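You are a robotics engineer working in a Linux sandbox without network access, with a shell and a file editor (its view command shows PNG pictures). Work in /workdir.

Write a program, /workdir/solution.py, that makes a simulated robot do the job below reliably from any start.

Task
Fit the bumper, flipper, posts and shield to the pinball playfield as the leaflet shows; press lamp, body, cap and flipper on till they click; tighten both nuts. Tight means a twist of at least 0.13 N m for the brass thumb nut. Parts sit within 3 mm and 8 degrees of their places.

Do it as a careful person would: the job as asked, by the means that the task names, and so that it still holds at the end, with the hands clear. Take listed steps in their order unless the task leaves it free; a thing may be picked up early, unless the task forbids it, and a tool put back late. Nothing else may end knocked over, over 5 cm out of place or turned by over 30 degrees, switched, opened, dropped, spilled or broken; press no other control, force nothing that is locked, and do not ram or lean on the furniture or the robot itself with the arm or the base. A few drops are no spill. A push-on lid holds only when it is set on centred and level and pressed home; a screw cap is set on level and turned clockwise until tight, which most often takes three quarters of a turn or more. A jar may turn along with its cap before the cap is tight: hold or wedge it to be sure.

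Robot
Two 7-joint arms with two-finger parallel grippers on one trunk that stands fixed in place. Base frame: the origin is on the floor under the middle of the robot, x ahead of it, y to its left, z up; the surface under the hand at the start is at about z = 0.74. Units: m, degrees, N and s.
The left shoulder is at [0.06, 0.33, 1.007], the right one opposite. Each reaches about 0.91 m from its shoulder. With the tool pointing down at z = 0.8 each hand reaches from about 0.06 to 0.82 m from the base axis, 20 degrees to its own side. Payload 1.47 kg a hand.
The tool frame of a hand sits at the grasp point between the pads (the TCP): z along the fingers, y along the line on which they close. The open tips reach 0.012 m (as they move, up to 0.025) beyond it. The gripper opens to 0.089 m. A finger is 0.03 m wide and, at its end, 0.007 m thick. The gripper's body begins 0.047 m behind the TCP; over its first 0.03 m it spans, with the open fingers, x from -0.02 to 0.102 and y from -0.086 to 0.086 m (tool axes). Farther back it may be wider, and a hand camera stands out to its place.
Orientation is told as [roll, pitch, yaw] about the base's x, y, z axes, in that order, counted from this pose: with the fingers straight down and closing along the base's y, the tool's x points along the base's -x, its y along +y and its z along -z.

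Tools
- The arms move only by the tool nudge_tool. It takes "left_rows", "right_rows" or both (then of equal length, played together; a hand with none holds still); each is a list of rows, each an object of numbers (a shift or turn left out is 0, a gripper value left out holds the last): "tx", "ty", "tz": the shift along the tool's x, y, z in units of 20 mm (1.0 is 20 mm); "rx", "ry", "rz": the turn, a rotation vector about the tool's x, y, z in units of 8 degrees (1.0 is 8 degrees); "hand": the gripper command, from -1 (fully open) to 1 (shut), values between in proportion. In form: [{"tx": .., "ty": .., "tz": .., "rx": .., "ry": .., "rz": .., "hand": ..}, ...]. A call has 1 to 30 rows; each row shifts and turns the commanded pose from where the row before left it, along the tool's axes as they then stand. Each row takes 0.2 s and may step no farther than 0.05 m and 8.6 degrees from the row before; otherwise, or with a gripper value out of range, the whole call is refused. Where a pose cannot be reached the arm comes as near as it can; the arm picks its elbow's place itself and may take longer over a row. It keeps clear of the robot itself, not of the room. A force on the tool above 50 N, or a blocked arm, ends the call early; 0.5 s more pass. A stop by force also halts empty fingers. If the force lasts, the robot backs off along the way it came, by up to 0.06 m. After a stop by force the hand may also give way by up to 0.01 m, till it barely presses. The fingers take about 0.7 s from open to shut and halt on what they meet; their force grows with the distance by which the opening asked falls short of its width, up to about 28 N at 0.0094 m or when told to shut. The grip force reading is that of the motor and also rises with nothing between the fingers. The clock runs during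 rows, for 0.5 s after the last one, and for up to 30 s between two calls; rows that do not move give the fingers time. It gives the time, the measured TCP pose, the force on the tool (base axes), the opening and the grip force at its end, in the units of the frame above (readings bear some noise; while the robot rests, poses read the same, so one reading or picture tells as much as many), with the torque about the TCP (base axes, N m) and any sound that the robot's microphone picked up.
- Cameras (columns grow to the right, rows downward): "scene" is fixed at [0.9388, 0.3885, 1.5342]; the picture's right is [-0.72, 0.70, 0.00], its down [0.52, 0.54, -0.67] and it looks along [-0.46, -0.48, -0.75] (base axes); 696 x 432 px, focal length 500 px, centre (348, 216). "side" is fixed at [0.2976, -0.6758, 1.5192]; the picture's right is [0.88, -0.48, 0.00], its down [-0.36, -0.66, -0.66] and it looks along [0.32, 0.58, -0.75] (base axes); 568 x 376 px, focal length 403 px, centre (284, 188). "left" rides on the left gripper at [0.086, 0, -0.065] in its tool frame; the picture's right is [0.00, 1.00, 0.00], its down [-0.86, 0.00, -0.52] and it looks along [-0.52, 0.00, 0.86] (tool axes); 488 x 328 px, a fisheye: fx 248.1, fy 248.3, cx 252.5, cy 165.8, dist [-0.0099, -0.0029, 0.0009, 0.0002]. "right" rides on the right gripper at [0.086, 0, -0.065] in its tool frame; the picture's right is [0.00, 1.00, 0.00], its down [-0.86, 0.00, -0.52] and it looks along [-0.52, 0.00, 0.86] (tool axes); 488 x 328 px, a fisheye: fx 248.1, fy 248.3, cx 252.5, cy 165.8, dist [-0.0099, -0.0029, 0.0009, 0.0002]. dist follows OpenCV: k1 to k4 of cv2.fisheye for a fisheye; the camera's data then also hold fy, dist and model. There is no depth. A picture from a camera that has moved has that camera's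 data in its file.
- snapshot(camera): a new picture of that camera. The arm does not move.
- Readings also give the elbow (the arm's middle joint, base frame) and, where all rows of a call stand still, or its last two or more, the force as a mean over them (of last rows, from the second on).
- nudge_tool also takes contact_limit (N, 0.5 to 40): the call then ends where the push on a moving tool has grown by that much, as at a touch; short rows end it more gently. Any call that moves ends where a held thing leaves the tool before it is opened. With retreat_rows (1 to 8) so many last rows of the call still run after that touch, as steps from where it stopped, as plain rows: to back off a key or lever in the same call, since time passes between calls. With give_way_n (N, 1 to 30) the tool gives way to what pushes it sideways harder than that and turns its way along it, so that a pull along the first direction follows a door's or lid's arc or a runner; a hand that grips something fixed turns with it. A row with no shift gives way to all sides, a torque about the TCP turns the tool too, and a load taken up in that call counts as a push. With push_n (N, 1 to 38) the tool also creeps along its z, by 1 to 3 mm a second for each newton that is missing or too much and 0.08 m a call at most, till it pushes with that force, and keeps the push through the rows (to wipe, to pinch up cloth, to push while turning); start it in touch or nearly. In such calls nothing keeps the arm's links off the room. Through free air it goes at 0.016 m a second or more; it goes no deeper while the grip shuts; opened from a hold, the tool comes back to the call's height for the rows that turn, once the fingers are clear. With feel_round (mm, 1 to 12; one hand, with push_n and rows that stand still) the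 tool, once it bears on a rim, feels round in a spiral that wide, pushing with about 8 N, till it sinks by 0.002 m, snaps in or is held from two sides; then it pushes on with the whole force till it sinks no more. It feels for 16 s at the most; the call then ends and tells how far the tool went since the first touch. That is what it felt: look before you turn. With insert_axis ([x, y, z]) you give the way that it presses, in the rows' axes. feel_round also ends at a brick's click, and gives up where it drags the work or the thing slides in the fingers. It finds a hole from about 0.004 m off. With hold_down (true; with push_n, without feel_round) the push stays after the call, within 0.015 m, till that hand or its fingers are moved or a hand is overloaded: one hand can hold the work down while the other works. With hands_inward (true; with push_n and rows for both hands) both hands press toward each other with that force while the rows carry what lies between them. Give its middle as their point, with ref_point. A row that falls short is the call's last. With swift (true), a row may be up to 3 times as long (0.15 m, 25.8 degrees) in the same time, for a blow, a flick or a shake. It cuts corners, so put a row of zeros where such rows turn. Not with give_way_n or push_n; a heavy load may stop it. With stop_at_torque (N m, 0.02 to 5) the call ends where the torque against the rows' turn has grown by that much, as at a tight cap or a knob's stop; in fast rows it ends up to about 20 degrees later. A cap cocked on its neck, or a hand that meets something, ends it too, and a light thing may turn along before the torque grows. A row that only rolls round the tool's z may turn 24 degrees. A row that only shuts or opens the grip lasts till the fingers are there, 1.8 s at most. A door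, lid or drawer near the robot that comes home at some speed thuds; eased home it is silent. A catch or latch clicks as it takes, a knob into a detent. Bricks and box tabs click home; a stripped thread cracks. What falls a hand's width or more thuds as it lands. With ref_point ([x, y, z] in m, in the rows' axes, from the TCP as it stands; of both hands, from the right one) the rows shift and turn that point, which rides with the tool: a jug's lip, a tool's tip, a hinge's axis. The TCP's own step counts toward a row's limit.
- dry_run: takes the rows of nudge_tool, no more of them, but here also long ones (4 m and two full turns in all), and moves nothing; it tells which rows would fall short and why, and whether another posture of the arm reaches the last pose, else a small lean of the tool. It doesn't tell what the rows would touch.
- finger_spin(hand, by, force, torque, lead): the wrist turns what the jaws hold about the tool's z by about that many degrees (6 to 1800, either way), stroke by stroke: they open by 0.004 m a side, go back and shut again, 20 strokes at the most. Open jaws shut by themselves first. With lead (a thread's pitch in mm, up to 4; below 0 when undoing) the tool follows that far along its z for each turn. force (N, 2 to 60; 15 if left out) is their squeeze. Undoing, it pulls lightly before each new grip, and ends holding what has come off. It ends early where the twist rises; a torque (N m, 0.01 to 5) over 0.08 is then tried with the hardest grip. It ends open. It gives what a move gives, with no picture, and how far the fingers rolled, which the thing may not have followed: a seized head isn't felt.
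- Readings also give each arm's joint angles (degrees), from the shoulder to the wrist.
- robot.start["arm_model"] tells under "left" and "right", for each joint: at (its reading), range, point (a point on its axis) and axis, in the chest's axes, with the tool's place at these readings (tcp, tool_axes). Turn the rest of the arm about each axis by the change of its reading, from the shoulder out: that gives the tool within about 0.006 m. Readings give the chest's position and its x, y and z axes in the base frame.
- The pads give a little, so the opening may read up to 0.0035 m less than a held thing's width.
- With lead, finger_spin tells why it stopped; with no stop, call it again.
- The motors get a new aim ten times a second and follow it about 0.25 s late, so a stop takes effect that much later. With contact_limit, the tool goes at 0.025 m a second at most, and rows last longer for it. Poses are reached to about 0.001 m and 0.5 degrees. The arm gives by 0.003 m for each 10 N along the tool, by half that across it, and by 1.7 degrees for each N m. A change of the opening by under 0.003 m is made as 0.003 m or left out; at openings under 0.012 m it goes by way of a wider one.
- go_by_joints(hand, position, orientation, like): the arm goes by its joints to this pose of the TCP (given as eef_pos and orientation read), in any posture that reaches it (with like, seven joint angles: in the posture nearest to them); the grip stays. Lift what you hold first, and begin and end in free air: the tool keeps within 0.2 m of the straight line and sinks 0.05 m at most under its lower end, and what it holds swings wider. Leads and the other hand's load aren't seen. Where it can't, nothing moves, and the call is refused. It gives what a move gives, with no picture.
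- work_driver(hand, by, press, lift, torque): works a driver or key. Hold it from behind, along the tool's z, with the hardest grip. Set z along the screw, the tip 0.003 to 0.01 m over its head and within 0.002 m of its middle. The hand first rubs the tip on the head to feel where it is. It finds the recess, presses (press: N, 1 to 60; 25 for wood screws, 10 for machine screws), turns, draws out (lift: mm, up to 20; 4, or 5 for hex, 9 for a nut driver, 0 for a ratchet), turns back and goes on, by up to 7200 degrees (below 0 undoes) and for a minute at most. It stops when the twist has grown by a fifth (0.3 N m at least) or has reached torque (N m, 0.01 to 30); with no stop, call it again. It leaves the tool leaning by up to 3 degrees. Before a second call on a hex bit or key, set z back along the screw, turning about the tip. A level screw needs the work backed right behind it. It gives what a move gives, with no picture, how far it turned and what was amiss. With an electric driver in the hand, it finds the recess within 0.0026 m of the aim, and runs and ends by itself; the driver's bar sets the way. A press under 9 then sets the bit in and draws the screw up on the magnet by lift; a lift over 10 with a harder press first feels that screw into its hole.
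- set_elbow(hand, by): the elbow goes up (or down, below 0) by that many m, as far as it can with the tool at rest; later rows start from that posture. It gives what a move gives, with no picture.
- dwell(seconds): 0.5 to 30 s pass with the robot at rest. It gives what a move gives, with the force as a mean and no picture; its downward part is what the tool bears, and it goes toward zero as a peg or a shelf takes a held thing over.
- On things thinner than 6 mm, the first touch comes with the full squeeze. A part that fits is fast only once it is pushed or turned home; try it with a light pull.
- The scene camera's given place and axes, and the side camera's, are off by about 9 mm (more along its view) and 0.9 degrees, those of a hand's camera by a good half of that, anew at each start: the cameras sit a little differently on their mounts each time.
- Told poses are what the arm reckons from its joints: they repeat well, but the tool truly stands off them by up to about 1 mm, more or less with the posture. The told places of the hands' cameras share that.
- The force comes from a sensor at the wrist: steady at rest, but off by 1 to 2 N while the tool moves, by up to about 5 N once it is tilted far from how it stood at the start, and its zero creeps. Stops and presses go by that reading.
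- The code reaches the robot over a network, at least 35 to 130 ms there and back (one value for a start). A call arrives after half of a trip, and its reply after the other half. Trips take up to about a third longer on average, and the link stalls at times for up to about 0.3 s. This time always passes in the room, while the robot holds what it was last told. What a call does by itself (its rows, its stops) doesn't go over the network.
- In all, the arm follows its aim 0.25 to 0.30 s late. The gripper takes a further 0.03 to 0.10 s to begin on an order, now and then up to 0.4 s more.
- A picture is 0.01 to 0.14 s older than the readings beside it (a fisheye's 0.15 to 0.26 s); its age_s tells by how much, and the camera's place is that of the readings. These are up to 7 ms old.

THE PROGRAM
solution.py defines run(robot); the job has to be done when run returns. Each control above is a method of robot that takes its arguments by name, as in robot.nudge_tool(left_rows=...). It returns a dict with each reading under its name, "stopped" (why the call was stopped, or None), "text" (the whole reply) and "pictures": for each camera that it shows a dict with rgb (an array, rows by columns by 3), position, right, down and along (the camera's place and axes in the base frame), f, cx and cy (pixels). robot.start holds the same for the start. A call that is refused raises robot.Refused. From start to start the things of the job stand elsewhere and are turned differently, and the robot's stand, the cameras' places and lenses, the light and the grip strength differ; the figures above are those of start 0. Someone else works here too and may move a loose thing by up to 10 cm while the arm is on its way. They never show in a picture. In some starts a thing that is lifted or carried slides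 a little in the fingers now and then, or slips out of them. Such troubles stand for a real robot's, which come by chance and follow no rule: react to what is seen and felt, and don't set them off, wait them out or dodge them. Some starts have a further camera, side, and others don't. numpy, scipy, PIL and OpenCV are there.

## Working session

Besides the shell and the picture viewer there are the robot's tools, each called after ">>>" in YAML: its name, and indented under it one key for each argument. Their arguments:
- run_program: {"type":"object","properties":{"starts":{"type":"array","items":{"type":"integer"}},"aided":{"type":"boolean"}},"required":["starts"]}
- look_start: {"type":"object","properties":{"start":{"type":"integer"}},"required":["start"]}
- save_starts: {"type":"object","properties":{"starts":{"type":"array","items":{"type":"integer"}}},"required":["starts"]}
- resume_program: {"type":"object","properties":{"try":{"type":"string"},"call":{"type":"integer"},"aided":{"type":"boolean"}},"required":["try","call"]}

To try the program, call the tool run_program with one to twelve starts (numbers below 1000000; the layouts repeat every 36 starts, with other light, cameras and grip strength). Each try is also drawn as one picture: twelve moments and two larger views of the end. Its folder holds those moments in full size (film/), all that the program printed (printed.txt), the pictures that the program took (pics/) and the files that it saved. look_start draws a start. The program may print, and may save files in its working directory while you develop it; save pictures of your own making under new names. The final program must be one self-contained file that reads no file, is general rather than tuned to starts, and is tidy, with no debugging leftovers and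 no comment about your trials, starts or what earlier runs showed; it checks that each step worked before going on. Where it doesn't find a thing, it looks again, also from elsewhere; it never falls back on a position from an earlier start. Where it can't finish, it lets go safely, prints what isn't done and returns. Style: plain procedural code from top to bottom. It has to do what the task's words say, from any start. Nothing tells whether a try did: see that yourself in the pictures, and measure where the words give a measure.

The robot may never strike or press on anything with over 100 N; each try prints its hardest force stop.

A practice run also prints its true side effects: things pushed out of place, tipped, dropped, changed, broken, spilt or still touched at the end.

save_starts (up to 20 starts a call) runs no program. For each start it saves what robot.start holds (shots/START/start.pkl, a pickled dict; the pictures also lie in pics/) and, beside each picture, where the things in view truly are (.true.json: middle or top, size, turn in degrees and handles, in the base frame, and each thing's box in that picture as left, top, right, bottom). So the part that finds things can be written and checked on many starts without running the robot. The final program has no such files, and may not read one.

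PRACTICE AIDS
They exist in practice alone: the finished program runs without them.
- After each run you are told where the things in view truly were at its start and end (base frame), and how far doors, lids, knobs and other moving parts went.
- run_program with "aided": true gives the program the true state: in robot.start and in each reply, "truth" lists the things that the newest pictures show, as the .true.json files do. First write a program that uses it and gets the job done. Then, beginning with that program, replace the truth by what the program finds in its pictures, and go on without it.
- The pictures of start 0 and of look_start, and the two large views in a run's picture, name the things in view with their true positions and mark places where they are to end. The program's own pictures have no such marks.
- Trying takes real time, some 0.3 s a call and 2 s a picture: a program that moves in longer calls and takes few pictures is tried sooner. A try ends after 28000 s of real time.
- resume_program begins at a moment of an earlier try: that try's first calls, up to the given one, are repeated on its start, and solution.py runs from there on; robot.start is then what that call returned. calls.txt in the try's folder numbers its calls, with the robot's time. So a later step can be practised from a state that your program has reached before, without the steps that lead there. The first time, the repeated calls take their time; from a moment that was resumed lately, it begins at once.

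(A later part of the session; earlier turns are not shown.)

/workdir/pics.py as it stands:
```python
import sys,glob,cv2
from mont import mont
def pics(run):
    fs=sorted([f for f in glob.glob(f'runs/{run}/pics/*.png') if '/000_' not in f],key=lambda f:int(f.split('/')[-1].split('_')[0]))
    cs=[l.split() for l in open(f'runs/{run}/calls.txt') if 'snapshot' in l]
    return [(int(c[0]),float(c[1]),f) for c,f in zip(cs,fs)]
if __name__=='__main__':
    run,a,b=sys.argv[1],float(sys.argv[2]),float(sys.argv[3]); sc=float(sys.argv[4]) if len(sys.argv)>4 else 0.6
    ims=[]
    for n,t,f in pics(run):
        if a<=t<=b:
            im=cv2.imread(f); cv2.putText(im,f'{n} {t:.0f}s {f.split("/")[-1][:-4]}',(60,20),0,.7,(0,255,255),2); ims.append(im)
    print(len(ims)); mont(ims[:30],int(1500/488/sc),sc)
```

```bash
cd /workdir && cat src/b_arm.py
```

```text
# ---------------------------------------------------------------- kinematics

TOOL_DOWN = np.diag([-1.0, 1.0, -1.0, 1.0])
CAMERA_IN_TOOL = shift(0.0864, 0, -0.064) @ turn("y", -31.1) @ turn("z", 90)
FULL_OPENING = 0.0885


def make_arm(start, hand):
    model = {key: np.array(value, float) for key, value in start["arm_model"][hand].items()}
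    chest = np.array(start["chest position"])
    return SimpleNamespace(
        name=hand, side=1 if hand == "left" else -1, at=model["at"], limits=model["range"],
        points=model["point"] + chest, axes=unit(model["axis"]), shoulder=model["point"][0] + chest,
        home=frame(model["tcp"] + chest, Rotation.from_matrix(model["tool_axes"].T).as_matrix()),
        mount=np.eye(4), gains=np.ones(3), aim=None, held=None)


def forward(arm, joints):
    """Tool poses, joint places and joint axes for a stack of joint angles."""
    angles = np.radians(joints - arm.at)[..., None, None]
    cross = np.cross(np.eye(3), arm.axes[:, None])
    links = np.zeros((len(joints), 7, 4, 4))
    links[..., :3, :3] = np.sin(angles) * cross + (1 - np.cos(angles)) * (cross @ cross)
    links[..., :3, 3:] = -links[..., :3, :3] @ arm.points[..., None]
    carried = np.stack(list(itertools.accumulate(np.swapaxes(links + np.eye(4), 0, 1), np.matmul)), 1)
    places = carried[..., :3, :3] @ arm.points[..., None] + carried[..., :3, 3:]
    return carried[:, 6] @ arm.home, places[..., 0], (carried[..., :3, :3] @ arm.axes[..., None])[..., 0]


def solve_joints(arm, poses, seed=None):
    """Elbow-up joint angles for a stack of tool poses, and which poses they reach."""
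    if seed is None:
        wrist = poses[:, :3, 3] - 0.25 * poses[:, :3, 2] - arm.shoulder
        joints = np.tile([0.0, 15, 0, 115, 0, 70, 0], (len(poses), 1))
        joints[:, 0] = -arm.side * heading(wrist.T)
        rest = np.swapaxes(forward(arm, joints)[0], 1, 2)[:, :3, :3] @ poses[:, :3, :3]
        joints[:, 6] = -arm.side * heading((rest[:, 0, 0] + rest[:, 1, 1], rest[:, 1, 0] - rest[:, 0, 1]))
    else:
        joints = np.array(np.broadcast_to(seed, (len(poses), 7)), float)
    freedom = np.array([1, 1, 0.5, 1, 1, 1, 1])
    for _ in range(25):
        tool, places, axes = forward(arm, joints)
        spin = Rotation.from_matrix(poses[:, :3, :3] @ np.swapaxes(tool[:, :3, :3], 1, 2)).as_rotvec()
        error = np.c_[poses[:, :3, 3] - tool[:, :3, 3], 0.2 * spin]
        if abs(error).max() < 1e-5:
            break
        rates = np.concatenate([np.cross(axes, tool[:, None, :3, 3] - places), 0.2 * axes], 2) * freedom[:, None]
        pull = np.linalg.solve(np.swapaxes(rates, 1, 2) @ rates + 1e-4 * np.eye(6), error[..., None])
        step = np.degrees((rates @ pull)[..., 0] * freedom)
        joints += step * np.minimum(1, 20 / (abs(step).max(1, keepdims=True) + 1e-9))
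        if seed is None:
            joints[:, 6] = wrap(joints[:, 6])
        joints = np.clip(joints, arm.limits[:, 0] + 3, arm.limits[:, 1] - 3)
    return joints, np.linalg.norm(error, axis=1) < 0.0005


def tool_pose(position, azimuth, tilt=0.0, spin=0.0):
    """A hand with its camera toward the azimuth, its fingers swung that way by tilt, then rolled by spin."""
    return upright(*position, azimuth) @ turn("y", -tilt) @ turn("x", 180) @ turn("z", spin)


def tip_reach(opening):
    """How far the fingertips stand beyond the tool point at an opening."""
    return np.interp(opening / MM, (0, 15, 30, 45, 60, 75, 89), (24.4, 25.1, 24.8, 23.4, 20.9, 17.2, 12)) * MM


def hand_boxes(opening):
    """The hand as boxes (low corner, high corner) in the tool frame; the first eight are its fingers."""
    pad, tip = opening / 2 / MM, tip_reach(opening) / MM
    finger = np.array([[(-15, pad, tip - 7), (15, pad + 7, tip)],
                       [(-15, pad, tip - 40), (15, pad + 14, tip - 7)],
                       [(-15, pad + 2, tip - 55), (15, pad + 24, tip - 40)],
                       [(-12, pad + 2, -80), (12, min(pad + 47, 86), tip - 54)]])
    body = [[(-30, -54, -190), (38, 54, -45)], [(-56, -17, -120), (-30, 17, -82)], [(38, -15, -125), (106, 15, -55)]]
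    return np.sort(np.concatenate([finger, finger * (1, -1, 1), body]), 1) * MM


def box_points(low, high, step):
    """Points all over the faces of a box."""
    lines = [np.linspace(a, b, int((b - a) / step) + 2) for a, b in zip(low, high)]
    points = np.stack(np.meshgrid(*lines), -1).reshape(-1, 3)
    return points[((points == low) | (points == high)).any(1)]


# ---------------------------------------------------------------- moving

def reading(job, arm, name):
    return np.array(job.state[f"{arm.name}_{name}"], float)


def gap_now(job, arm):
    return float(reading(job, arm, "opening"))


def gripping(job, arm):
    """Whether the part that was taken is still between the fingers."""
    return arm.held is not None and gap_now(job, arm) > 0.0015


def tool_now(job, arm):
    return shift(*reading(job, arm, "eef_pos")) @ turn("xyz", reading(job, arm, "orientation")) @ TOOL_DOWN


def rows_between(start, end, step, turn_step=8.0):
    """Rows for nudge_tool along a straight line with an even turn."""
    change = untwist(inverse(start) @ end)
    count = int(max(np.linalg.norm(change[:3]) * MM / step, np.linalg.norm(change[3:]) / turn_step) - 1e-6) + 1
    rows = []
    for i in range(count):
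        ahead = change[:3] @ twist(change * i / count)[:3, :3]
        rows.append(dict(zip(("tx", "ty", "tz", "rx", "ry", "rz"),
                             map(float, np.r_[ahead / 20, change[3:] / 8] / count))))
    return rows


def call(job, control, **arguments):
    """Uses one of the robot's controls; gives the reason if it was stopped or refused.

    It listens for the snap of a part that goes home, and for the pop of one that comes out again.
    """
    try:
        job.state = {**job.state, **getattr(job.robot, control)(**arguments)}
    except job.robot.Refused as refusal:
        note("   refused", control, str(refusal)[:150]) #dev
        return f"refused: {refusal}"
    job.settled = control in ("dwell", "snapshot")
    sounds = job.state["text"].partition("heard:")[2].partition("\n")[0]
    job.clicked = (job.clicked or "snap" in sounds) and "pop" not in sounds.rpartition("snap")[2]
    heard(job) #dev
    return job.state["stopped"]


def nudge(job, arm, rows, **options):
    return call(job, "nudge_tool", **{f"{arm.name}_rows": rows}, **options)


def glide(job, arm, pose, step=0.02, **options):
    """Moves the tool straight to a pose; gives the reason if it was stopped."""
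    rows = rows_between(arm.aim, pose, step)
    stopped = None
    while rows and not stopped:
        stopped = nudge(job, arm, rows[:30], **options)
        rows = rows[30:]
    arm.aim = tool_now(job, arm) if stopped else pose
    return stopped


def swing(job, arm, joints, pose=None):
    """Goes to a posture, and if given its exact pose, in hops on which the hand strays little; False if it fails."""
    start = reading(job, arm, "joint angles")
    path = apply(forward(arm, np.linspace(start, joints, 21))[0], [(0, 0, 0), CAMERA_IN_TOOL[:3, 3]])
    bulge = path - np.linspace(path[0], path[-1], 21)
    hops = max(np.sqrt(np.linalg.norm(bulge[:, 0], axis=1).max() / 0.13), np.sqrt(abs(bulge[..., 2].min()) / 0.02),
               abs(joints - start)[4:6].max() / 60, abs(joints - start)[6] / 125)
    postures = np.linspace(start, joints, int(hops) + 2)[1:]
    poses = forward(arm, postures)[0]
    if pose is not None:
        poses[-1] = pose
    for posture, aim in zip(postures, poses):
        angles = Rotation.from_matrix((aim @ TOOL_DOWN)[:3, :3]).as_euler("xyz", degrees=True)
        if call(job, "go_by_joints", hand=arm.name, position=aim[:3, 3].tolist(), orientation=angles.tolist(),
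                like=posture.tolist()):
            call(job, "dwell", seconds=0.5)
            arm.aim = tool_now(job, arm)
            return False
        if abs(reading(job, arm, "joint angles") - posture).max() > 25: note("   posture", reading(job, arm, "joint angles").round(), posture.round()) #dev
        arm.aim = aim
    return True


def home_in(job, arm, pose):
    """Makes up for what the tool, in free air, misses a pose by."""
    for _ in range(2):
        if abs(untwist(inverse(pose) @ tool_now(job, arm))).max() > 0.5:
            glide(job, arm, pose @ inverse(tool_now(job, arm)) @ arm.aim)
    arm.aim = pose


def set_opening(job, arm, width):
    nudge(job, arm, [{"hand": float(np.clip(1 - 2 * (width + 0.0005) / 0.089, -1, 1))}])


def look(job, arm):
    """A picture from a hand at rest, with the camera's place and colours corrected."""
    if not job.settled:
        call(job, "dwell", seconds=0.5)
    call(job, "snapshot", camera=arm.name)
    view = make_view(job.state["pictures"][arm.name])
    view.hand, view.tool, view.opening = arm.name, tool_now(job, arm), gap_now(job, arm)
    view.rgb = np.float32(view.rgb * arm.gains).clip(0, 255)
    return mounted(view, arm.mount)


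def mounted(view, mount, fingers=True):
    """Gives a hand's view its camera's true place and blanks the lens's rim and the hand itself."""
    view.pose = view.told @ mount
    covered = cv2.morphologyEx(np.uint8(view.rgb.max(-1) < 14), cv2.MORPH_OPEN, np.ones((9, 9)))
    covered[:, 80:-80] = 0
    covered = cv2.dilate(covered, np.ones((7, 7)))
    covered[302:] = 1
    for low, high in hand_boxes(view.opening)[:8 * fingers]:
        pixels = project(view, apply(view.tool, box_points(low, high, 0.02)))
        cv2.fillConvexPoly(covered, cv2.convexHull(np.int32(pixels.round())), 1)
    view.clear, view.grain = np.float32(1 - covered), None
    return view
```

>>> run_program:
  starts: [233,234,235,236,237,238,239,240,241,242,243,244]

```text
start 233: the program ran to its end; ended at 987 s after 628 calls; force stops 0; side effects: none; picture: runs/036_start233/film.png
truly, at the start (base frame, m): pinball playfield piece middle [0.641, 0.004, 0.775], turned 93.0 degrees; skirt spring middle [0.631, 0.275, 0.744], turned -72.0 degrees; yellow bumper skirt middle [0.445, 0.266, 0.748], turned -53.0 degrees; kicker ring middle [0.707, 0.241, 0.758], turned 44.0 degrees; green star post middle [0.468, -0.055, 0.752], turned 150.0 degrees; green star post middle [0.601, -0.223, 0.752], turned -68.0 degrees; green star post middle [0.652, -0.275, 0.752], turned 6.0 degrees; orange slingshot shield middle [0.72, -0.203, 0.759], turned -103.0 degrees; orange bumper lamp middle [0.788, 0.261, 0.746], turned 107.0 degrees; white bumper body middle [0.542, 0.229, 0.755], turned 54.0 degrees; red bumper cap middle [0.478, 0.386, 0.75], turned 145.0 degrees; flipper bat middle [0.45, -0.18, 0.751], turned 9.0 degrees; brass thumb nut middle [0.562, -0.272, 0.746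], turned -134.0 degrees; brass thumb nut middle [0.518, -0.202, 0.746], turned -54.0 degrees; drilled oak block middle [0.707, 0.268, 0.749], turned -79.0 degrees
truly, at the end (base frame, m): pinball playfield piece middle [0.641, 0.006, 0.775], turned 93.0 degrees; skirt spring middle [0.624, -0.067, 0.778], turned -113.0 degrees; yellow bumper skirt middle [0.624, -0.067, 0.785], turned -81.0 degrees; kicker ring middle [0.625, -0.067, 0.782], turned -87.0 degrees; green star post middle [0.581, 0.062, 0.786], turned 168.0 degrees; green star post middle [0.574, 0.112, 0.786], turned -36.0 degrees; green star post middle [0.618, 0.108, 0.786], turned 39.0 degrees; orange slingshot shield middle [0.597, 0.087, 0.799], turned 92.0 degrees; white bumper body middle [0.624, -0.067, 0.811], turned -65.0 degrees; red bumper cap middle [0.624, -0.067, 0.83], turned 88.0 degrees; flipper bat middle [0.684, 0.074, 0.787], turned 93.0 degrees; brass thumb nut middle [0.574, 0.111, 0.807], turned -148.0 degrees; brass thumb nut middle [0.618, 0.107, 0.807], turned -57.0 degrees; red player middle [0.503, 0.638, 0.75], turned -91.0 degrees
All parts are fitted.

start 234: the program ran to its end; ended at 1018 s after 640 calls; force stops 0; side effects: none; picture: runs/036_start234/film.png
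truly, at the start (base frame, m): pinball playfield piece middle [0.654, 0.068, 0.775], turned -100.0 degrees; skirt spring middle [0.459, 0.031, 0.744], turned -172.0 degrees; yellow bumper skirt middle [0.597, 0.355, 0.748], turned -39.0 degrees; kicker ring middle [0.52, 0.268, 0.753], turned -4.0 degrees; green star post middle [0.793, 0.114, 0.752], turned -13.0 degrees; green star post middle [0.494, -0.048, 0.752], turned -11.0 degrees; green star post middle [0.467, -0.182, 0.752], turned -112.0 degrees; orange slingshot shield middle [0.59, -0.197, 0.759], turned -126.0 degrees; orange bumper lamp middle [0.827, 0.047, 0.746], turned 50.0 degrees; white bumper body middle [0.493, 0.108, 0.755], turned 150.0 degrees; red bumper cap middle [0.572, 0.475, 0.75], turned -109.0 degrees; flipper bat middle [0.733, -0.205, 0.751], turned -23.0 degrees; brass thumb nut middle [0.594, -0.275, 0.746], turned -129.0 degrees; brass thumb nut middle [0.761, -0.13, 0.746], turned 61.0 degrees; round oak rest middle [0.591, -0.206, 0.749], turned -126.0 degrees; drilled oak block middle [0.756, 0.315, 0.749], turned -92.0 degrees
truly, at the end (base frame, m): pinball playfield piece middle [0.653, 0.068, 0.775], turned -101.0 degrees; skirt spring middle [0.686, 0.135, 0.778], turned -168.0 degrees; yellow bumper skirt middle [0.686, 0.136, 0.785], turned -67.0 degrees; kicker ring middle [0.686, 0.136, 0.782], turned 79.0 degrees; green star post middle [0.693, -0.049, 0.786], turned 5.0 degrees; green star post middle [0.651, -0.035, 0.786], turned -23.0 degrees; green star post middle [0.699, 0.0, 0.786], turned -93.0 degrees; orange slingshot shield middle [0.677, -0.02, 0.799], turned -101.0 degrees; white bumper body middle [0.686, 0.135, 0.811], turned 168.0 degrees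; red bumper cap middle [0.686, 0.135, 0.83], turned -135.0 degrees; flipper bat middle [0.595, 0.012, 0.787], turned -100.0 degrees; brass thumb nut middle [0.651, -0.036, 0.807], turned -128.0 degrees; brass thumb nut middle [0.693, -0.05, 0.807], turned 14.0 degrees
The flipper slipped out of the fingers.
All parts are fitted.

start 235: the program ran to its end; ended at 1032 s after 654 calls; force stops 0; side effects: none; picture: runs/036_start235/film.png
truly, at the start (base frame, m): pinball playfield piece middle [0.604, -0.04, 0.775], turned -108.0 degrees; skirt spring middle [0.543, 0.222, 0.744], turned -31.0 degrees; yellow bumper skirt middle [0.459, -0.002, 0.748], turned -66.0 degrees; kicker ring middle [0.626, 0.175, 0.753], turned 47.0 degrees; green star post middle [0.498, 0.083, 0.752], turned 0.0 degrees; green star post middle [0.444, -0.186, 0.752], turned 126.0 degrees; green star post middle [0.396, -0.181, 0.752], turned 132.0 degrees; orange slingshot shield middle [0.566, -0.257, 0.759], turned -106.0 degrees; orange bumper lamp middle [0.82, 0.05, 0.746], turned 73.0 degrees; white bumper body middle [0.558, 0.3, 0.755], turned -24.0 degrees; red bumper cap middle [0.689, 0.296, 0.75], turned 71.0 degrees; flipper bat middle [0.376, -0.303, 0.751], turned -99.0 degrees; brass thumb nut middle [0.432, -0.368, 0.746], turned 45.0 degrees; brass thumb nut middle [0.654, -0.303, 0.746], turned -155.0 degrees; round oak rest middle [0.57, -0.264, 0.749], turned -106.0 degrees
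truly, at the end (base frame, m): pinball playfield piece middle [0.602, -0.041, 0.775], turned -109.0 degrees; skirt spring middle [0.645, 0.02, 0.778], turned -50.0 degrees; yellow bumper skirt middle [0.644, 0.021, 0.785], turned -54.0 degrees; kicker ring middle [0.644, 0.02, 0.782], turned 71.0 degrees; green star post middle [0.639, -0.115, 0.786], turned -19.0 degrees; green star post middle [0.586, -0.143, 0.786], turned 138.0 degrees; green star post middle [0.627, -0.163, 0.786], turned 113.0 degrees; orange slingshot shield middle [0.613, -0.133, 0.799], turned -109.0 degrees; orange bumper lamp middle [0.644, 0.021, 0.812], turned 97.0 degrees; white bumper body middle [0.644, 0.021, 0.811], turned -59.0 degrees; red bumper cap middle [0.644, 0.021, 0.83], turned -8.0 degrees; flipper bat middle [0.539, -0.088, 0.787], turned -111.0 degrees; brass thumb nut middle [0.626, -0.163, 0.807], turned 10.0 degrees; brass thumb nut middle [0.587, -0.143, 0.807], turned -146.0 degrees
All parts are fitted.

start 236: the program ran to its end; ended at 917 s after 614 calls; force stops 0; side effects: none; picture: runs/036_start236/film.png
truly, at the start (base frame, m): pinball playfield piece middle [0.638, -0.018, 0.775], turned -88.0 degrees; skirt spring middle [0.867, 0.249, 0.744], turned 110.0 degrees; yellow bumper skirt middle [0.465, 0.198, 0.748], turned -53.0 degrees; kicker ring middle [0.7, 0.401, 0.753], turned -96.0 degrees; green star post middle [0.503, -0.229, 0.752], turned -103.0 degrees; green star post middle [0.486, -0.356, 0.752], turned -161.0 degrees; green star post middle [0.801, -0.117, 0.752], turned -94.0 degrees; orange slingshot shield middle [0.687, -0.253, 0.759], turned -102.0 degrees; orange bumper lamp middle [0.57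, 0.201, 0.746], turned -13.0 degrees; white bumper body middle [0.483, -0.044, 0.755], turned -35.0 degrees; red bumper cap middle [0.592, 0.313, 0.75], turned -138.0 degrees; flipper bat middle [0.598, -0.239, 0.751], turned -88.0 degrees; brass thumb nut middle [0.723, -0.365, 0.746], turned 166.0 degrees; brass thumb nut middle [0.907, -0.343, 0.746], turned 4.0 degrees; round oak rest middle [0.692, -0.261, 0.749], turned -102.0 degrees; drilled oak block middle [0.722, 0.251, 0.749], turned -88.0 degrees
truly, at the end (base frame, m): pinball playfield piece middle [0.636, -0.019, 0.775], turned -89.0 degrees; yellow bumper skirt middle [0.654, 0.053, 0.785], turned -67.0 degrees; kicker ring middle [0.654, 0.054, 0.782], turned -89.0 degrees; green star post middle [0.695, -0.076, 0.786], turned -102.0 degrees; green star post middle [0.657, -0.121, 0.786], turned -145.0 degrees; green star post middle [0.7, -0.125, 0.786], turned -62.0 degrees; orange slingshot shield middle [0.678, -0.101, 0.799], turned -89.0 degrees; white bumper body middle [0.654, 0.053, 0.811], turned -19.0 degrees; red bumper cap middle [0.654, 0.053, 0.83], turned -166.0 degrees; flipper bat middle [0.592, -0.086, 0.787], turned -88.0 degrees; brass thumb nut middle [0.657, -0.121, 0.807], turned 162.0 degrees; brass thumb nut middle [0.701, -0.126, 0.807], turned -58.0 degrees; red player middle [0.488, 0.604, 0.75], turned -88.0 degrees
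All parts are fitted.

start 237: the program ran to its end; ended at 1116 s after 703 calls; force stops 0; side effects: none; picture: runs/036_start237/film.png
truly, at the start (base frame, m): pinball playfield piece middle [0.652, 0.128, 0.775], turned -78.0 degrees; skirt spring middle [0.501, 0.021, 0.744], turned 69.0 degrees; yellow bumper skirt middle [0.43, 0.265, 0.748], turned -144.0 degrees; kicker ring middle [0.654, 0.4, 0.766], turned -98.0 degrees; green star post middle [0.662, -0.238, 0.752], turned 32.0 degrees; green star post middle [0.444, 0.072, 0.752], turned 119.0 degrees; green star post middle [0.681, -0.053, 0.752], turned -101.0 degrees; orange slingshot shield middle [0.679, -0.155, 0.759], turned -94.0 degrees; orange bumper lamp middle [0.482, 0.083, 0.746], turned 131.0 degrees; white bumper body middle [0.526, 0.328, 0.755], turned -84.0 degrees; red bumper cap middle [0.435, 0.176, 0.75], turned -158.0 degrees; flipper bat middle [0.501, -0.161, 0.751], turned 149.0 degrees; brass thumb nut middle [0.777, -0.057, 0.746], turned 101.0 degrees; brass thumb nut middle [0.775, -0.163, 0.746], turned 26.0 degrees; drilled oak block middle [0.652, 0.378, 0.749], turned -98.0 degrees
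truly, at the end (base frame, m): pinball playfield piece middle [0.65, 0.127, 0.775], turned -79.0 degrees; skirt spring middle [0.657, 0.202, 0.778], turned 117.0 degrees; yellow bumper skirt middle [0.657, 0.202, 0.785], turned -148.0 degrees; kicker ring middle [0.657, 0.202, 0.782], turned -79.0 degrees; green star post middle [0.687, 0.03, 0.786], turned 43.0 degrees; green star post middle [0.732, 0.033, 0.786], turned -171.0 degrees; green star post middle [0.718, 0.081, 0.786], turned -60.0 degrees; orange slingshot shield middle [0.705, 0.053, 0.799], turned -79.0 degrees; orange bumper lamp middle [0.656, 0.202, 0.812], turned 86.0 degrees; white bumper body middle [0.656, 0.202, 0.811], turned -13.0 degrees; red bumper cap middle [0.656, 0.202, 0.83], turned -162.0 degrees; flipper bat middle [0.617, 0.054, 0.787], turned -79.0 degrees; brass thumb nut middle [0.731, 0.033, 0.807], turned 61.0 degrees; brass thumb nut middle [0.687, 0.031, 0.807], turned 21.0 degrees; red player middle [0.398, 0.699, 0.75], turned -81.0 degrees; cracked player middle [0.496, 0.593, 0.75], turned -81.0 degrees
All parts are fitted.

start 238: the program ran to its end; ended at 1005 s after 632 calls; force stops 0; side effects: none; picture: runs/036_start238/film.png
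truly, at the start (base frame, m): pinball playfield piece middle [0.579, 0.037, 0.775], turned 159.0 degrees; skirt spring middle [0.525, 0.246, 0.744], turned -153.0 degrees; yellow bumper skirt middle [0.434, 0.256, 0.748], turned 131.0 degrees; kicker ring middle [0.803, 0.261, 0.753], turned 109.0 degrees; green star post middle [0.724, -0.179, 0.752], turned -50.0 degrees; green star post middle [0.441, -0.144, 0.752], turned 158.0 degrees; green star post middle [0.59, -0.134, 0.752], turned -49.0 degrees; orange slingshot shield middle [0.676, -0.25, 0.759], turned -96.0 degrees; orange bumper lamp middle [0.381, 0.356, 0.746], turned 95.0 degrees; white bumper body middle [0.622, 0.226, 0.755], turned -100.0 degrees; red bumper cap middle [0.501, 0.356, 0.75], turned 16.0 degrees; flipper bat middle [0.58, -0.264, 0.751], turned -66.0 degrees; brass thumb nut middle [0.44, -0.269, 0.746], turned 86.0 degrees; brass thumb nut middle [0.59, -0.339, 0.746], turned -79.0 degrees; round oak rest middle [0.682, -0.256, 0.749], turned -96.0 degrees
truly, at the end (base frame, m): pinball playfield piece middle [0.578, 0.037, 0.775], turned 159.0 degrees; skirt spring middle [0.638, -0.007, 0.778], turned -175.0 degrees; yellow bumper skirt middle [0.639, -0.007, 0.785], turned 95.0 degrees; kicker ring middle [0.639, -0.005, 0.782], turned -21.0 degrees; green star post middle [0.455, 0.017, 0.786], turned -41.0 degrees; green star post middle [0.477, 0.056, 0.786], turned 168.0 degrees; green star post middle [0.504, 0.003, 0.786], turned -24.0 degrees; orange slingshot shield middle [0.487, 0.029, 0.799], turned 159.0 degrees; orange bumper lamp middle [0.639, -0.007, 0.812], turned 114.0 degrees; white bumper body middle [0.639, -0.007, 0.811], turned 179.0 degrees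; red bumper cap middle [0.639, -0.007, 0.83], turned -20.0 degrees; flipper bat middle [0.533, 0.104, 0.787], turned 161.0 degrees; brass thumb nut middle [0.455, 0.017, 0.807], turned 62.0 degrees; brass thumb nut middle [0.477, 0.056, 0.807], turned -149.0 degrees; red player middle [0.449, 0.624, 0.75], turned -86.0 degrees; red player middle [0.528, 0.629, 0.75], turned -86.0 degrees
All parts are fitted.

start 239: the program ran to its end; ended at 1058 s after 652 calls; force stops 0; side effects: none; picture: runs/036_start239/film.png
truly, at the start (base frame, m): pinball playfield piece middle [0.642, -0.139, 0.775], turned -98.0 degrees; skirt spring middle [0.65, 0.067, 0.744], turned 155.0 degrees; yellow bumper skirt middle [0.501, 0.239, 0.748], turned 43.0 degrees; kicker ring middle [0.825, 0.149, 0.753], turned -172.0 degrees; green star post middle [0.758, -0.165, 0.752], turned -7.0 degrees; green star post middle [0.489, -0.29, 0.752], turned 150.0 degrees; green star post middle [0.751, -0.41, 0.752], turned -20.0 degrees; orange slingshot shield middle [0.686, -0.364, 0.759], turned -120.0 degrees; orange bumper lamp middle [0.752, 0.274, 0.746], turned 173.0 degrees; white bumper body middle [0.49, -0.161, 0.755], turned -166.0 degrees; red bumper cap middle [0.464, 0.034, 0.75], turned -12.0 degrees; flipper bat middle [0.563, -0.462, 0.751], turned -6.0 degrees; brass thumb nut middle [0.488, -0.428, 0.746], turned -132.0 degrees; brass thumb nut middle [0.578, -0.311, 0.746], turned -78.0 degrees; round oak rest middle [0.688, -0.373, 0.749], turned -120.0 degrees
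truly, at the end (base frame, m): pinball playfield piece middle [0.64, -0.139, 0.775], turned -99.0 degrees; skirt spring middle [0.67, -0.071, 0.778], turned 177.0 degrees; yellow bumper skirt middle [0.67, -0.071, 0.785], turned 19.0 degrees; kicker ring middle [0.672, -0.071, 0.782], turned 81.0 degrees; green star post middle [0.685, -0.255, 0.786], turned -31.0 degrees; green star post middle [0.688, -0.205, 0.786], turned 157.0 degrees; green star post middle [0.643, -0.243, 0.786], turned 92.0 degrees; orange slingshot shield middle [0.667, -0.228, 0.799], turned -99.0 degrees; orange bumper lamp middle [0.671, -0.071, 0.812], turned 94.0 degrees; white bumper body middle [0.671, -0.071, 0.811], turned -160.0 degrees; red bumper cap middle [0.671, -0.071, 0.83], turned -36.0 degrees; flipper bat middle [0.584, -0.197, 0.787], turned -99.0 degrees; brass thumb nut middle [0.642, -0.243, 0.807], turned -129.0 degrees; brass thumb nut middle [0.685, -0.256, 0.807], turned 179.0 degrees; red player middle [0.558, 0.528, 0.75], turned -97.0 degrees
All parts are fitted.

start 240: the program ran to its end; ended at 957 s after 599 calls; force stops 0; side effects: none; picture: runs/036_start240/film.png
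truly, at the start (base frame, m): pinball playfield piece middle [0.675, 0.054, 0.775], turned 92.0 degrees; skirt spring middle [0.605, 0.225, 0.744], turned -114.0 degrees; yellow bumper skirt middle [0.514, 0.265, 0.748], turned -19.0 degrees; kicker ring middle [0.621, 0.472, 0.753], turned -67.0 degrees; green star post middle [0.792, -0.155, 0.752], turned -1.0 degrees; green star post middle [0.575, -0.149, 0.752], turned -61.0 degrees; green star post middle [0.539, 0.032, 0.752], turned -23.0 degrees; orange slingshot shield middle [0.645, -0.152, 0.759], turned -71.0 degrees; orange bumper lamp middle [0.533, 0.092, 0.746], turned 8.0 degrees; white bumper body middle [0.573, 0.375, 0.755], turned 11.0 degrees; red bumper cap middle [0.624, 0.289, 0.75], turned 179.0 degrees; flipper bat middle [0.526, -0.042, 0.751], turned 49.0 degrees; brass thumb nut middle [0.807, -0.001, 0.746], turned -149.0 degrees; brass thumb nut middle [0.661, -0.266, 0.746], turned -124.0 degrees; round oak rest middle [0.653, -0.156, 0.749], turned -71.0 degrees
truly, at the end (base frame, m): pinball playfield piece middle [0.675, 0.055, 0.775], turned 92.0 degrees; skirt spring middle [0.658, -0.017, 0.778], turned -51.0 degrees; yellow bumper skirt middle [0.658, -0.018, 0.785], turned -32.0 degrees; kicker ring middle [0.656, -0.019, 0.782], turned 92.0 degrees; green star post middle [0.609, 0.16, 0.786], turned 30.0 degrees; green star post middle [0.654, 0.156, 0.786], turned -29.0 degrees; green star post middle [0.615, 0.111, 0.786], turned -66.0 degrees; orange slingshot shield middle [0.632, 0.137, 0.799], turned 92.0 degrees; orange bumper lamp middle [0.658, -0.018, 0.812], turned -73.0 degrees; white bumper body middle [0.658, -0.018, 0.811], turned -17.0 degrees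; red bumper cap middle [0.658, -0.018, 0.83], turned 151.0 degrees; flipper bat middle [0.719, 0.122, 0.787], turned 93.0 degrees; brass thumb nut middle [0.609, 0.161, 0.807], turned 149.0 degrees; brass thumb nut middle [0.654, 0.156, 0.807], turned -78.0 degrees
All parts are fitted.

start 241: the program ran to its end; ended at 1040 s after 680 calls; force stops 0; side effects: none; picture: runs/036_start241/film.png
truly, at the start (base frame, m): pinball playfield piece middle [0.672, -0.131, 0.775], turned 75.0 degrees; skirt spring middle [0.536, -0.042, 0.744], turned 141.0 degrees; yellow bumper skirt middle [0.57, 0.211, 0.748], turned 47.0 degrees; kicker ring middle [0.776, 0.222, 0.762], turned -81.0 degrees; green star post middle [0.488, -0.215, 0.752], turned -52.0 degrees; green star post middle [0.685, -0.328, 0.752], turned 141.0 degrees; green star post middle [0.609, -0.466, 0.752], turned 19.0 degrees; orange slingshot shield middle [0.595, -0.321, 0.759], turned -95.0 degrees; orange bumper lamp middle [0.537, 0.134, 0.746], turned 115.0 degrees; white bumper body middle [0.652, 0.099, 0.755], turned 180.0 degrees; red bumper cap middle [0.524, 0.072, 0.75], turned -105.0 degrees; flipper bat middle [0.488, -0.418, 0.751], turned -80.0 degrees; brass thumb nut middle [0.71, -0.467, 0.746], turned 42.0 degrees; brass thumb nut middle [0.617, -0.39, 0.746], turned 67.0 degrees; round oak rest middle [0.6, -0.328, 0.749], turned -95.0 degrees; drilled oak block middle [0.799, 0.162, 0.749], turned -101.0 degrees
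truly, at the end (base frame, m): pinball playfield piece middle [0.672, -0.13, 0.775], turned 74.0 degrees; skirt spring middle [0.633, -0.193, 0.778], turned 126.0 degrees; yellow bumper skirt middle [0.632, -0.193, 0.785], turned 1.0 degrees; kicker ring middle [0.632, -0.192, 0.782], turned -107.0 degrees; green star post middle [0.643, -0.009, 0.786], turned -39.0 degrees; green star post middle [0.683, -0.026, 0.786], turned 170.0 degrees; green star post middle [0.632, -0.057, 0.786], turned 63.0 degrees; orange slingshot shield middle [0.656, -0.038, 0.799], turned 74.0 degrees; orange bumper lamp middle [0.632, -0.193, 0.812], turned 142.0 degrees; white bumper body middle [0.632, -0.193, 0.811], turned 121.0 degrees; red bumper cap middle [0.632, -0.193, 0.83], turned -136.0 degrees; flipper bat middle [0.734, -0.079, 0.787], turned 74.0 degrees; brass thumb nut middle [0.642, -0.008, 0.807], turned 58.0 degrees; brass thumb nut middle [0.683, -0.027, 0.807], turned 4.0 degrees
All parts are fitted.

start 242: the program ran to its end; ended at 994 s after 607 calls; force stops 0; side effects: none; picture: runs/036_start242/film.png
truly, at the start (base frame, m): pinball playfield piece middle [0.678, -0.089, 0.775], turned -99.0 degrees; skirt spring middle [0.543, 0.043, 0.744], turned -122.0 degrees; yellow bumper skirt middle [0.631, 0.227, 0.748], turned 22.0 degrees; kicker ring middle [0.623, 0.12, 0.753], turned -179.0 degrees; green star post middle [0.483, -0.211, 0.752], turned -24.0 degrees; green star post middle [0.543, -0.123, 0.752], turned 159.0 degrees; green star post middle [0.736, -0.39, 0.752], turned -96.0 degrees; orange slingshot shield middle [0.721, -0.291, 0.759], turned -100.0 degrees; orange bumper lamp middle [0.831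, 0.035, 0.746], turned -35.0 degrees; white bumper body middle [0.727, 0.138, 0.755], turned -126.0 degrees; red bumper cap middle [0.754, 0.222, 0.75], turned 103.0 degrees; flipper bat middle [0.617, -0.282, 0.751], turned -165.0 degrees; brass thumb nut middle [0.48, -0.406, 0.746], turned -174.0 degrees; brass thumb nut middle [0.528, -0.192, 0.746], turned -46.0 degrees
truly, at the end (base frame, m): pinball playfield piece middle [0.677, -0.087, 0.775], turned -100.0 degrees; skirt spring middle [0.709, -0.02, 0.778], turned -147.0 degrees; yellow bumper skirt middle [0.709, -0.019, 0.785], turned 13.0 degrees; kicker ring middle [0.708, -0.02, 0.782], turned 80.0 degrees; green star post middle [0.721, -0.204, 0.786], turned -35.0 degrees; green star post middle [0.725, -0.154, 0.786], turned 180.0 degrees; green star post middle [0.678, -0.19, 0.786], turned -89.0 degrees; orange slingshot shield middle [0.703, -0.176, 0.799], turned -100.0 degrees; orange bumper lamp middle [0.709, -0.019, 0.812], turned -88.0 degrees; white bumper body middle [0.709, -0.019, 0.811], turned -136.0 degrees; red bumper cap middle [0.709, -0.019, 0.83], turned 94.0 degrees; flipper bat middle [0.621, -0.144, 0.787], turned -100.0 degrees; brass thumb nut middle [0.72, -0.204, 0.807], turned 170.0 degrees; brass thumb nut middle [0.678, -0.19, 0.807], turned -75.0 degrees
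All parts are fitted.

start 243: the program ran to its end; ended at 950 s after 602 calls; force stops 0; side effects: none; picture: runs/036_start243/film.png
truly, at the start (base frame, m): pinball playfield piece middle [0.624, -0.142, 0.775], turned -81.0 degrees; skirt spring middle [0.589, 0.234, 0.744], turned 51.0 degrees; yellow bumper skirt middle [0.454, -0.11, 0.748], turned 17.0 degrees; kicker ring middle [0.621, 0.097, 0.753], turned 28.0 degrees; green star post middle [0.768, -0.476, 0.752], turned 4.0 degrees; green star post middle [0.369, -0.275, 0.752], turned 91.0 degrees; green star post middle [0.711, -0.349, 0.752], turned 157.0 degrees; orange slingshot shield middle [0.616, -0.403, 0.759], turned -63.0 degrees; orange bumper lamp middle [0.474, 0.093, 0.746], turned 56.0 degrees; white bumper body middle [0.524, 0.18, 0.755], turned 79.0 degrees; red bumper cap middle [0.444, -0.011, 0.75], turned -140.0 degrees; flipper bat middle [0.43, -0.199, 0.751], turned 143.0 degrees; brass thumb nut middle [0.509, -0.447, 0.746], turned 58.0 degrees; brass thumb nut middle [0.511, -0.509, 0.746], turned 138.0 degrees; round oak rest middle [0.624, -0.406, 0.749], turned -63.0 degrees
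truly, at the end (base frame, m): pinball playfield piece middle [0.624, -0.143, 0.775], turned -81.0 degrees; skirt spring middle [0.633, -0.069, 0.778], turned 30.0 degrees; yellow bumper skirt middle [0.633, -0.069, 0.785], turned 10.0 degrees; kicker ring middle [0.633, -0.069, 0.782], turned -81.0 degrees; green star post middle [0.703, -0.24, 0.786], turned 58.0 degrees; green star post middle [0.658, -0.241, 0.786], turned 84.0 degrees; green star post middle [0.691, -0.192, 0.786], turned 105.0 degrees; orange slingshot shield middle [0.677, -0.218, 0.799], turned -81.0 degrees; orange bumper lamp middle [0.633, -0.069, 0.812], turned 85.0 degrees; white bumper body middle [0.633, -0.069, 0.811], turned 57.0 degrees; red bumper cap middle [0.633, -0.069, 0.83], turned -161.0 degrees; flipper bat middle [0.589, -0.215, 0.787], turned -82.0 degrees; brass thumb nut middle [0.702, -0.24, 0.807], turned 65.0 degrees; brass thumb nut middle [0.658, -0.241, 0.807], turned 129.0 degrees; red player middle [0.552, 0.499, 0.75], turned -99.0 degrees
All parts are fitted.

start 244: the program ran to its end; ended at 1436 s after 886 calls; force stops 0; side effects: none; picture: runs/036_start244/film.png
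truly, at the start (base frame, m): pinball playfield piece middle [0.716, -0.041, 0.775], turned -86.0 degrees; skirt spring middle [0.565, 0.226, 0.744], turned 88.0 degrees; yellow bumper skirt middle [0.537, 0.145, 0.748], turned -93.0 degrees; kicker ring middle [0.642, 0.351, 0.753], turned 53.0 degrees; green star post middle [0.563, -0.293, 0.752], turned -100.0 degrees; green star post middle [0.493, -0.102, 0.752], turned -83.0 degrees; green star post middle [0.925, -0.286, 0.752], turned -159.0 degrees; orange slingshot shield middle [0.746, -0.274, 0.759], turned -90.0 degrees; orange bumper lamp middle [0.506, 0.212, 0.746], turned -96.0 degrees; white bumper body middle [0.513, 0.01, 0.755], turned 16.0 degrees; red bumper cap middle [0.631, 0.172, 0.75], turned 95.0 degrees; flipper bat middle [0.467, -0.335, 0.751], turned 143.0 degrees; brass thumb nut middle [0.721, -0.385, 0.746], turned -149.0 degrees; brass thumb nut middle [0.55, -0.082, 0.746], turned -164.0 degrees; round oak rest middle [0.752, -0.28, 0.749], turned -90.0 degrees; drilled oak block middle [0.739, 0.224, 0.749], turned -91.0 degrees
truly, at the end (base frame, m): pinball playfield piece middle [0.712, -0.037, 0.775], turned -89.0 degrees; yellow bumper skirt middle [0.73, 0.035, 0.785], turned -136.0 degrees; kicker ring middle [0.732, 0.036, 0.782], turned 91.0 degrees; green star post middle [0.733, -0.138, 0.786], turned -136.0 degrees; green star post middle [0.772, -0.093, 0.786], turned 117.0 degrees; green star post middle [0.777, -0.143, 0.786], turned -94.0 degrees; orange slingshot shield middle [0.755, -0.119, 0.799], turned -89.0 degrees; orange bumper lamp middle [0.73, 0.035, 0.812], turned 103.0 degrees; white bumper body middle [0.73, 0.035, 0.811], turned 16.0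 degrees; red bumper cap middle [0.73, 0.035, 0.83], turned 51.0 degrees; flipper bat middle [0.668, -0.104, 0.787], turned -88.0 degrees; brass thumb nut middle [0.733, -0.139, 0.807], turned -175.0 degrees; brass thumb nut middle [0.777, -0.143, 0.807], turned 77.0 degrees; red player middle [0.526, 0.59, 0.75], turned -91.0 degrees
The ring slipped out of the fingers.
The nut slipped out of the fingers.
All parts are fitted.
```

```bash
cd /workdir && cp solution.py v/clean3.py && ls runs/036_start233 && cat runs/036_start233/printed.txt | tail -5 && cat t75.py && head -20 runs/036_start233/calls.txt && ls runs/036_start233/film runs/036_start233/pics | head -40
```

```text
calls.txt
film
film.png
pics
printed.txt
solution.py
All parts are fitted.
# crops round the bumper from the hand pictures while it is built: run:x:y
from replay import *
rows=[]
for a in sys.argv[1:]:
    run,x,y=a.split(':'); c=np.array([float(x),float(y),0.795]); ims=[]
    for n,t,f in pics(run)[20:]:
        v=raw(f); d=c-v.pose[:3,3]
        if np.linalg.norm(d)<0.2 and unit(d)@v.pose[:3,2]>0.9:
            im=crop(v,c,0.04,100)[0]; label(im,f'{run[-3:]} {t:.0f}'); ims.append(im)
    rows+=(ims+[np.zeros((100,100,3),np.uint8)]*14)[:14]
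mont(rows,14)
1 2.0 s nudge_tool
2 4.4 s go_by_joints
3 6.7 s go_by_joints
4 9.8 s go_by_joints
5 13.0 s go_by_joints
6 14.1 s dwell
7 14.1 s snapshot
8 16.7 s go_by_joints
9 17.7 s dwell
10 17.8 s snapshot
11 20.4 s go_by_joints
12 21.4 s dwell
13 21.5 s snapshot
14 23.5 s go_by_joints
15 24.5 s dwell
16 24.6 s snapshot
17 27.1 s go_by_joints
18 28.2 s dwell
19 28.2 s snapshot
20 30.8 s go_by_joints
runs/036_start233/film:
00_0s.png
01_27s.png
02_66s.png
03_121s.png
04_188s.png
05_233s.png
06_335s.png
07_416s.png
08_573s.png
09_710s.png
10_924s.png
11_987s.png

runs/036_start233/pics:
000_left.json
000_left.png
000_right.json
000_right.png
000_scene.json
000_scene.png
000_side.json
000_side.png
009_left.json
009_left.png
012_left.json
012_left.png
016_left.json
016_left.png
019_left.json
019_left.png
023_left.json
023_left.png
026_left.json
026_left.png
030_left.json
030_left.png
033_left.json
033_left.png
037_left.json
```

View /workdir/runs/036_start233/film.png

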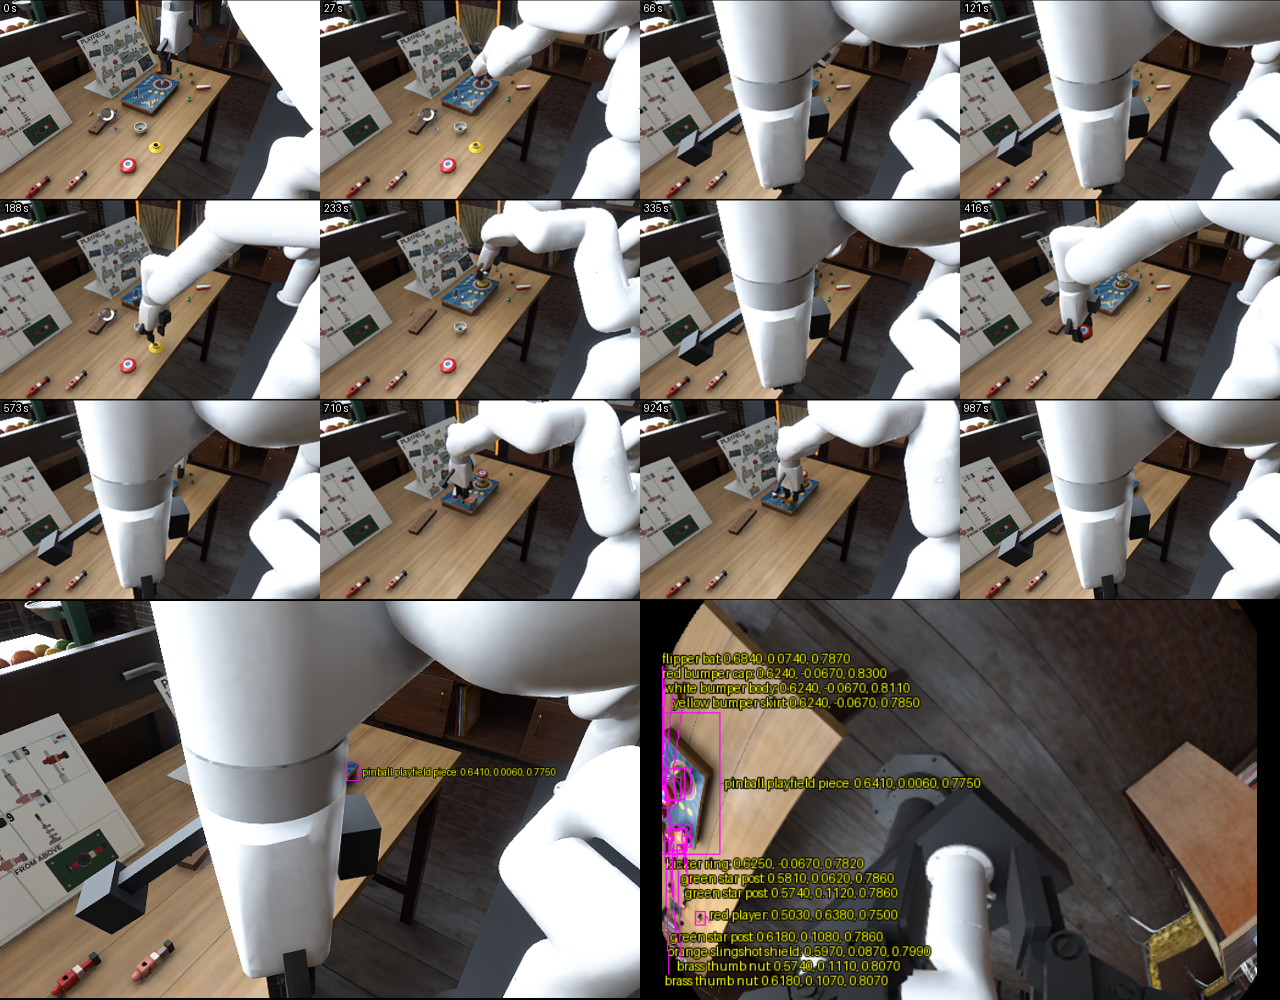

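```bash
cd /workdir && python3 t75.py runs/036_start233:0.624:-0.067 runs/036_start234:0.686:0.135 runs/036_start236:0.654:0.053 runs/036_start244:0.73:0.035 runs/036_start235:0.644:0.021 2>&1 | tail -3; cat replay.py | head -60
```

```text
    cs=[l.split() for l in open(f'runs/{run}/calls.txt') if 'snapshot' in l]
                           ~~~~^^^^^^^^^^^^^^^^^^^^^^^^^
FileNotFoundError: [Errno 2] No such file or directory: 'runs/runs/036_start233/calls.txt'
from dev import *
import json
from pics import pics
builtins.note=lambda *a:print(*a); builtins.true_offset=lambda *a:''; builtins.keep=lambda *a,**k:None; builtins.JOB=None
def raw(f,opening=0.0):
    p=json.load(open(f[:-4]+'.json')); p['rgb']=cv2.imread(f)[...,::-1]
    v=make_view(p); v.hand=f[:-4].split('_')[-1]; v.tool=v.told@inverse(CAMERA_IN_TOOL); v.opening=opening
    return v
def rebuild(run,last):
    "job after the survey, whose last picture is call number last"
    P={n:f for n,t,f in pics(run)}
    c=f'runs/{run}/rebuilt.pk'
    if os.path.exists(c): job=pickle.load(open(c,'rb'))
    else:
        st=pickle.load(open('shots/0/start.pkl','rb'))
        job=SimpleNamespace(arms={h:make_arm(st,h) for h in HANDS},steps=leaflet_steps(),parts=[],misses=[],leaflets=[],clutter=np.zeros((0,3)),table=np.ones(plane_grid(WORK_LOW,WORK_HIGH,MAP_STEP).shape[:2],np.uint8))
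        job.board=max((match_print(raw(f'runs/{run}/pics/000_{h}.png')) for h in HANDS),key=lambda m:m[1])[0]
        views=[]
        for h,arm in job.arms.items():
            vs=[mounted(raw(f),np.eye(4)) for n,f in P.items() if n<=last and h in f]
            tr=[locate_print(v,job.board) for v in vs[:6]]
            arm.mount,b=fit_mount(*zip(*[(v,t) for v,t in zip(vs,tr) if t.share>0.4])); job.board=upright(*b[:3,3],heading(b[:,0])); arm.aim=park_pose(arm)
            views+=[mounted(v,arm.mount) for v in vs]
        job.home=job.board[:2,3]; job.leaflets=find_leaflets(job,views); job.table=find_table(job,views)
        for name in KINDS: accept(job,spot_parts(job,views,name,False))
        job.clutter=find_clutter(job,views); pickle.dump(job,open(c,'wb'))
    def view(n,opening=0.0):
        v=raw(P[n],opening); return mounted(v,job.arms[v.hand].mount)
    return job,view
def fitted(job,k):
    "marks the first k steps as done"
    for s in job.steps[:k]:
        s.part=loose_parts(job,s.name)[0]; s.done=True
    move_board(job,job.board)
```

View /workdir/v/m.png

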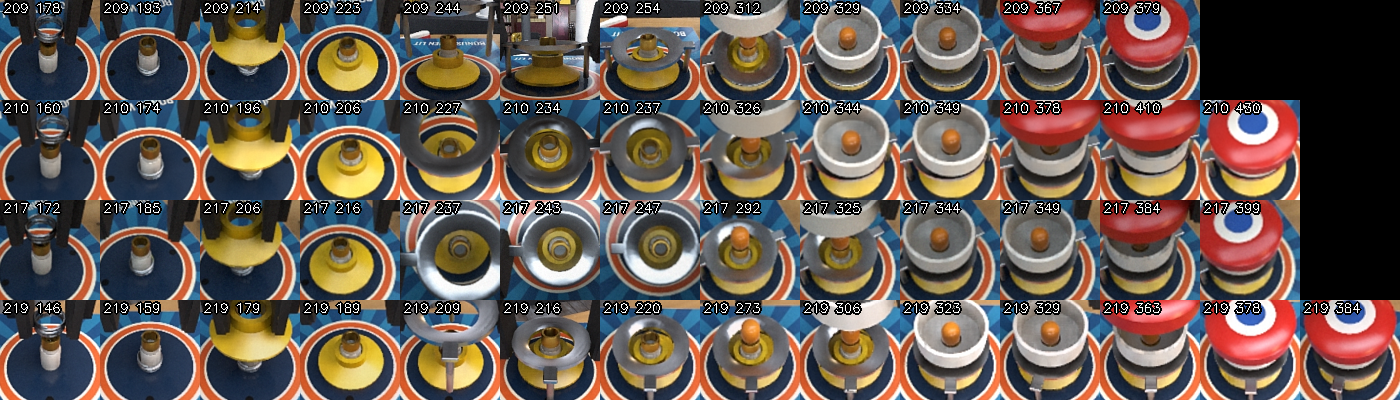

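```bash
cd /workdir && python3 t75.py 036_start233:0.624:-0.067 036_start234:0.686:0.135 036_start236:0.654:0.053 036_start244:0.73:0.035 036_start235:0.644:0.021 2>&1 | tail -3
```

```text
(no output)
```

View /workdir/v/m.png

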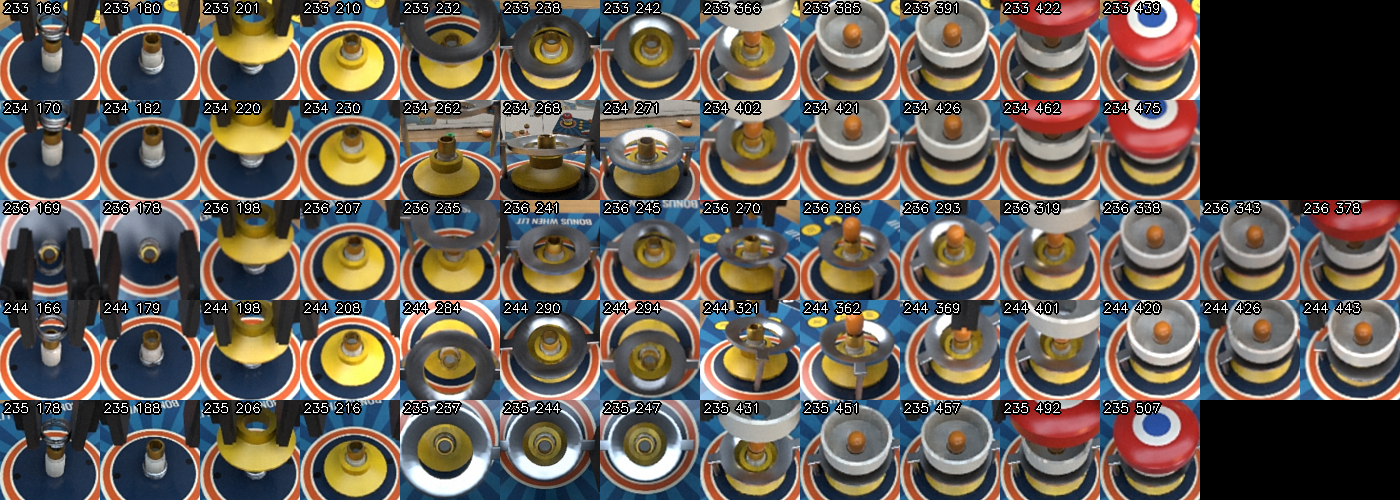

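```bash
cd /workdir && for p in 233:391 234:426 236:343; do r=${p%:*}; t=${p#*:}; awk -v t=$t -v r=$r '$4=="snapshot" && $2>t-1 && $2<t+40 {print r, $0}' runs/036_start$r/calls.txt; done
cat > v/probe.py <<'E'
def run(robot):
    for cam in ("left", "right"):
        for t in robot.snapshot(camera=cam).get("truth") or []:
            if any(k in str(t) for k in ("lamp", "spring", "body")):
                print(cam, str(t)[:170])
E
cp v/probe.py solution.py
```

```text
233 247 390.6 s snapshot
233 260 408.9 s snapshot
233 268 422.4 s snapshot
234 271 426.4 s snapshot
234 288 449.3 s snapshot
234 296 461.6 s snapshot
236 227 343.4 s snapshot
236 242 364.5 s snapshot
236 250 377.7 s snapshot
```

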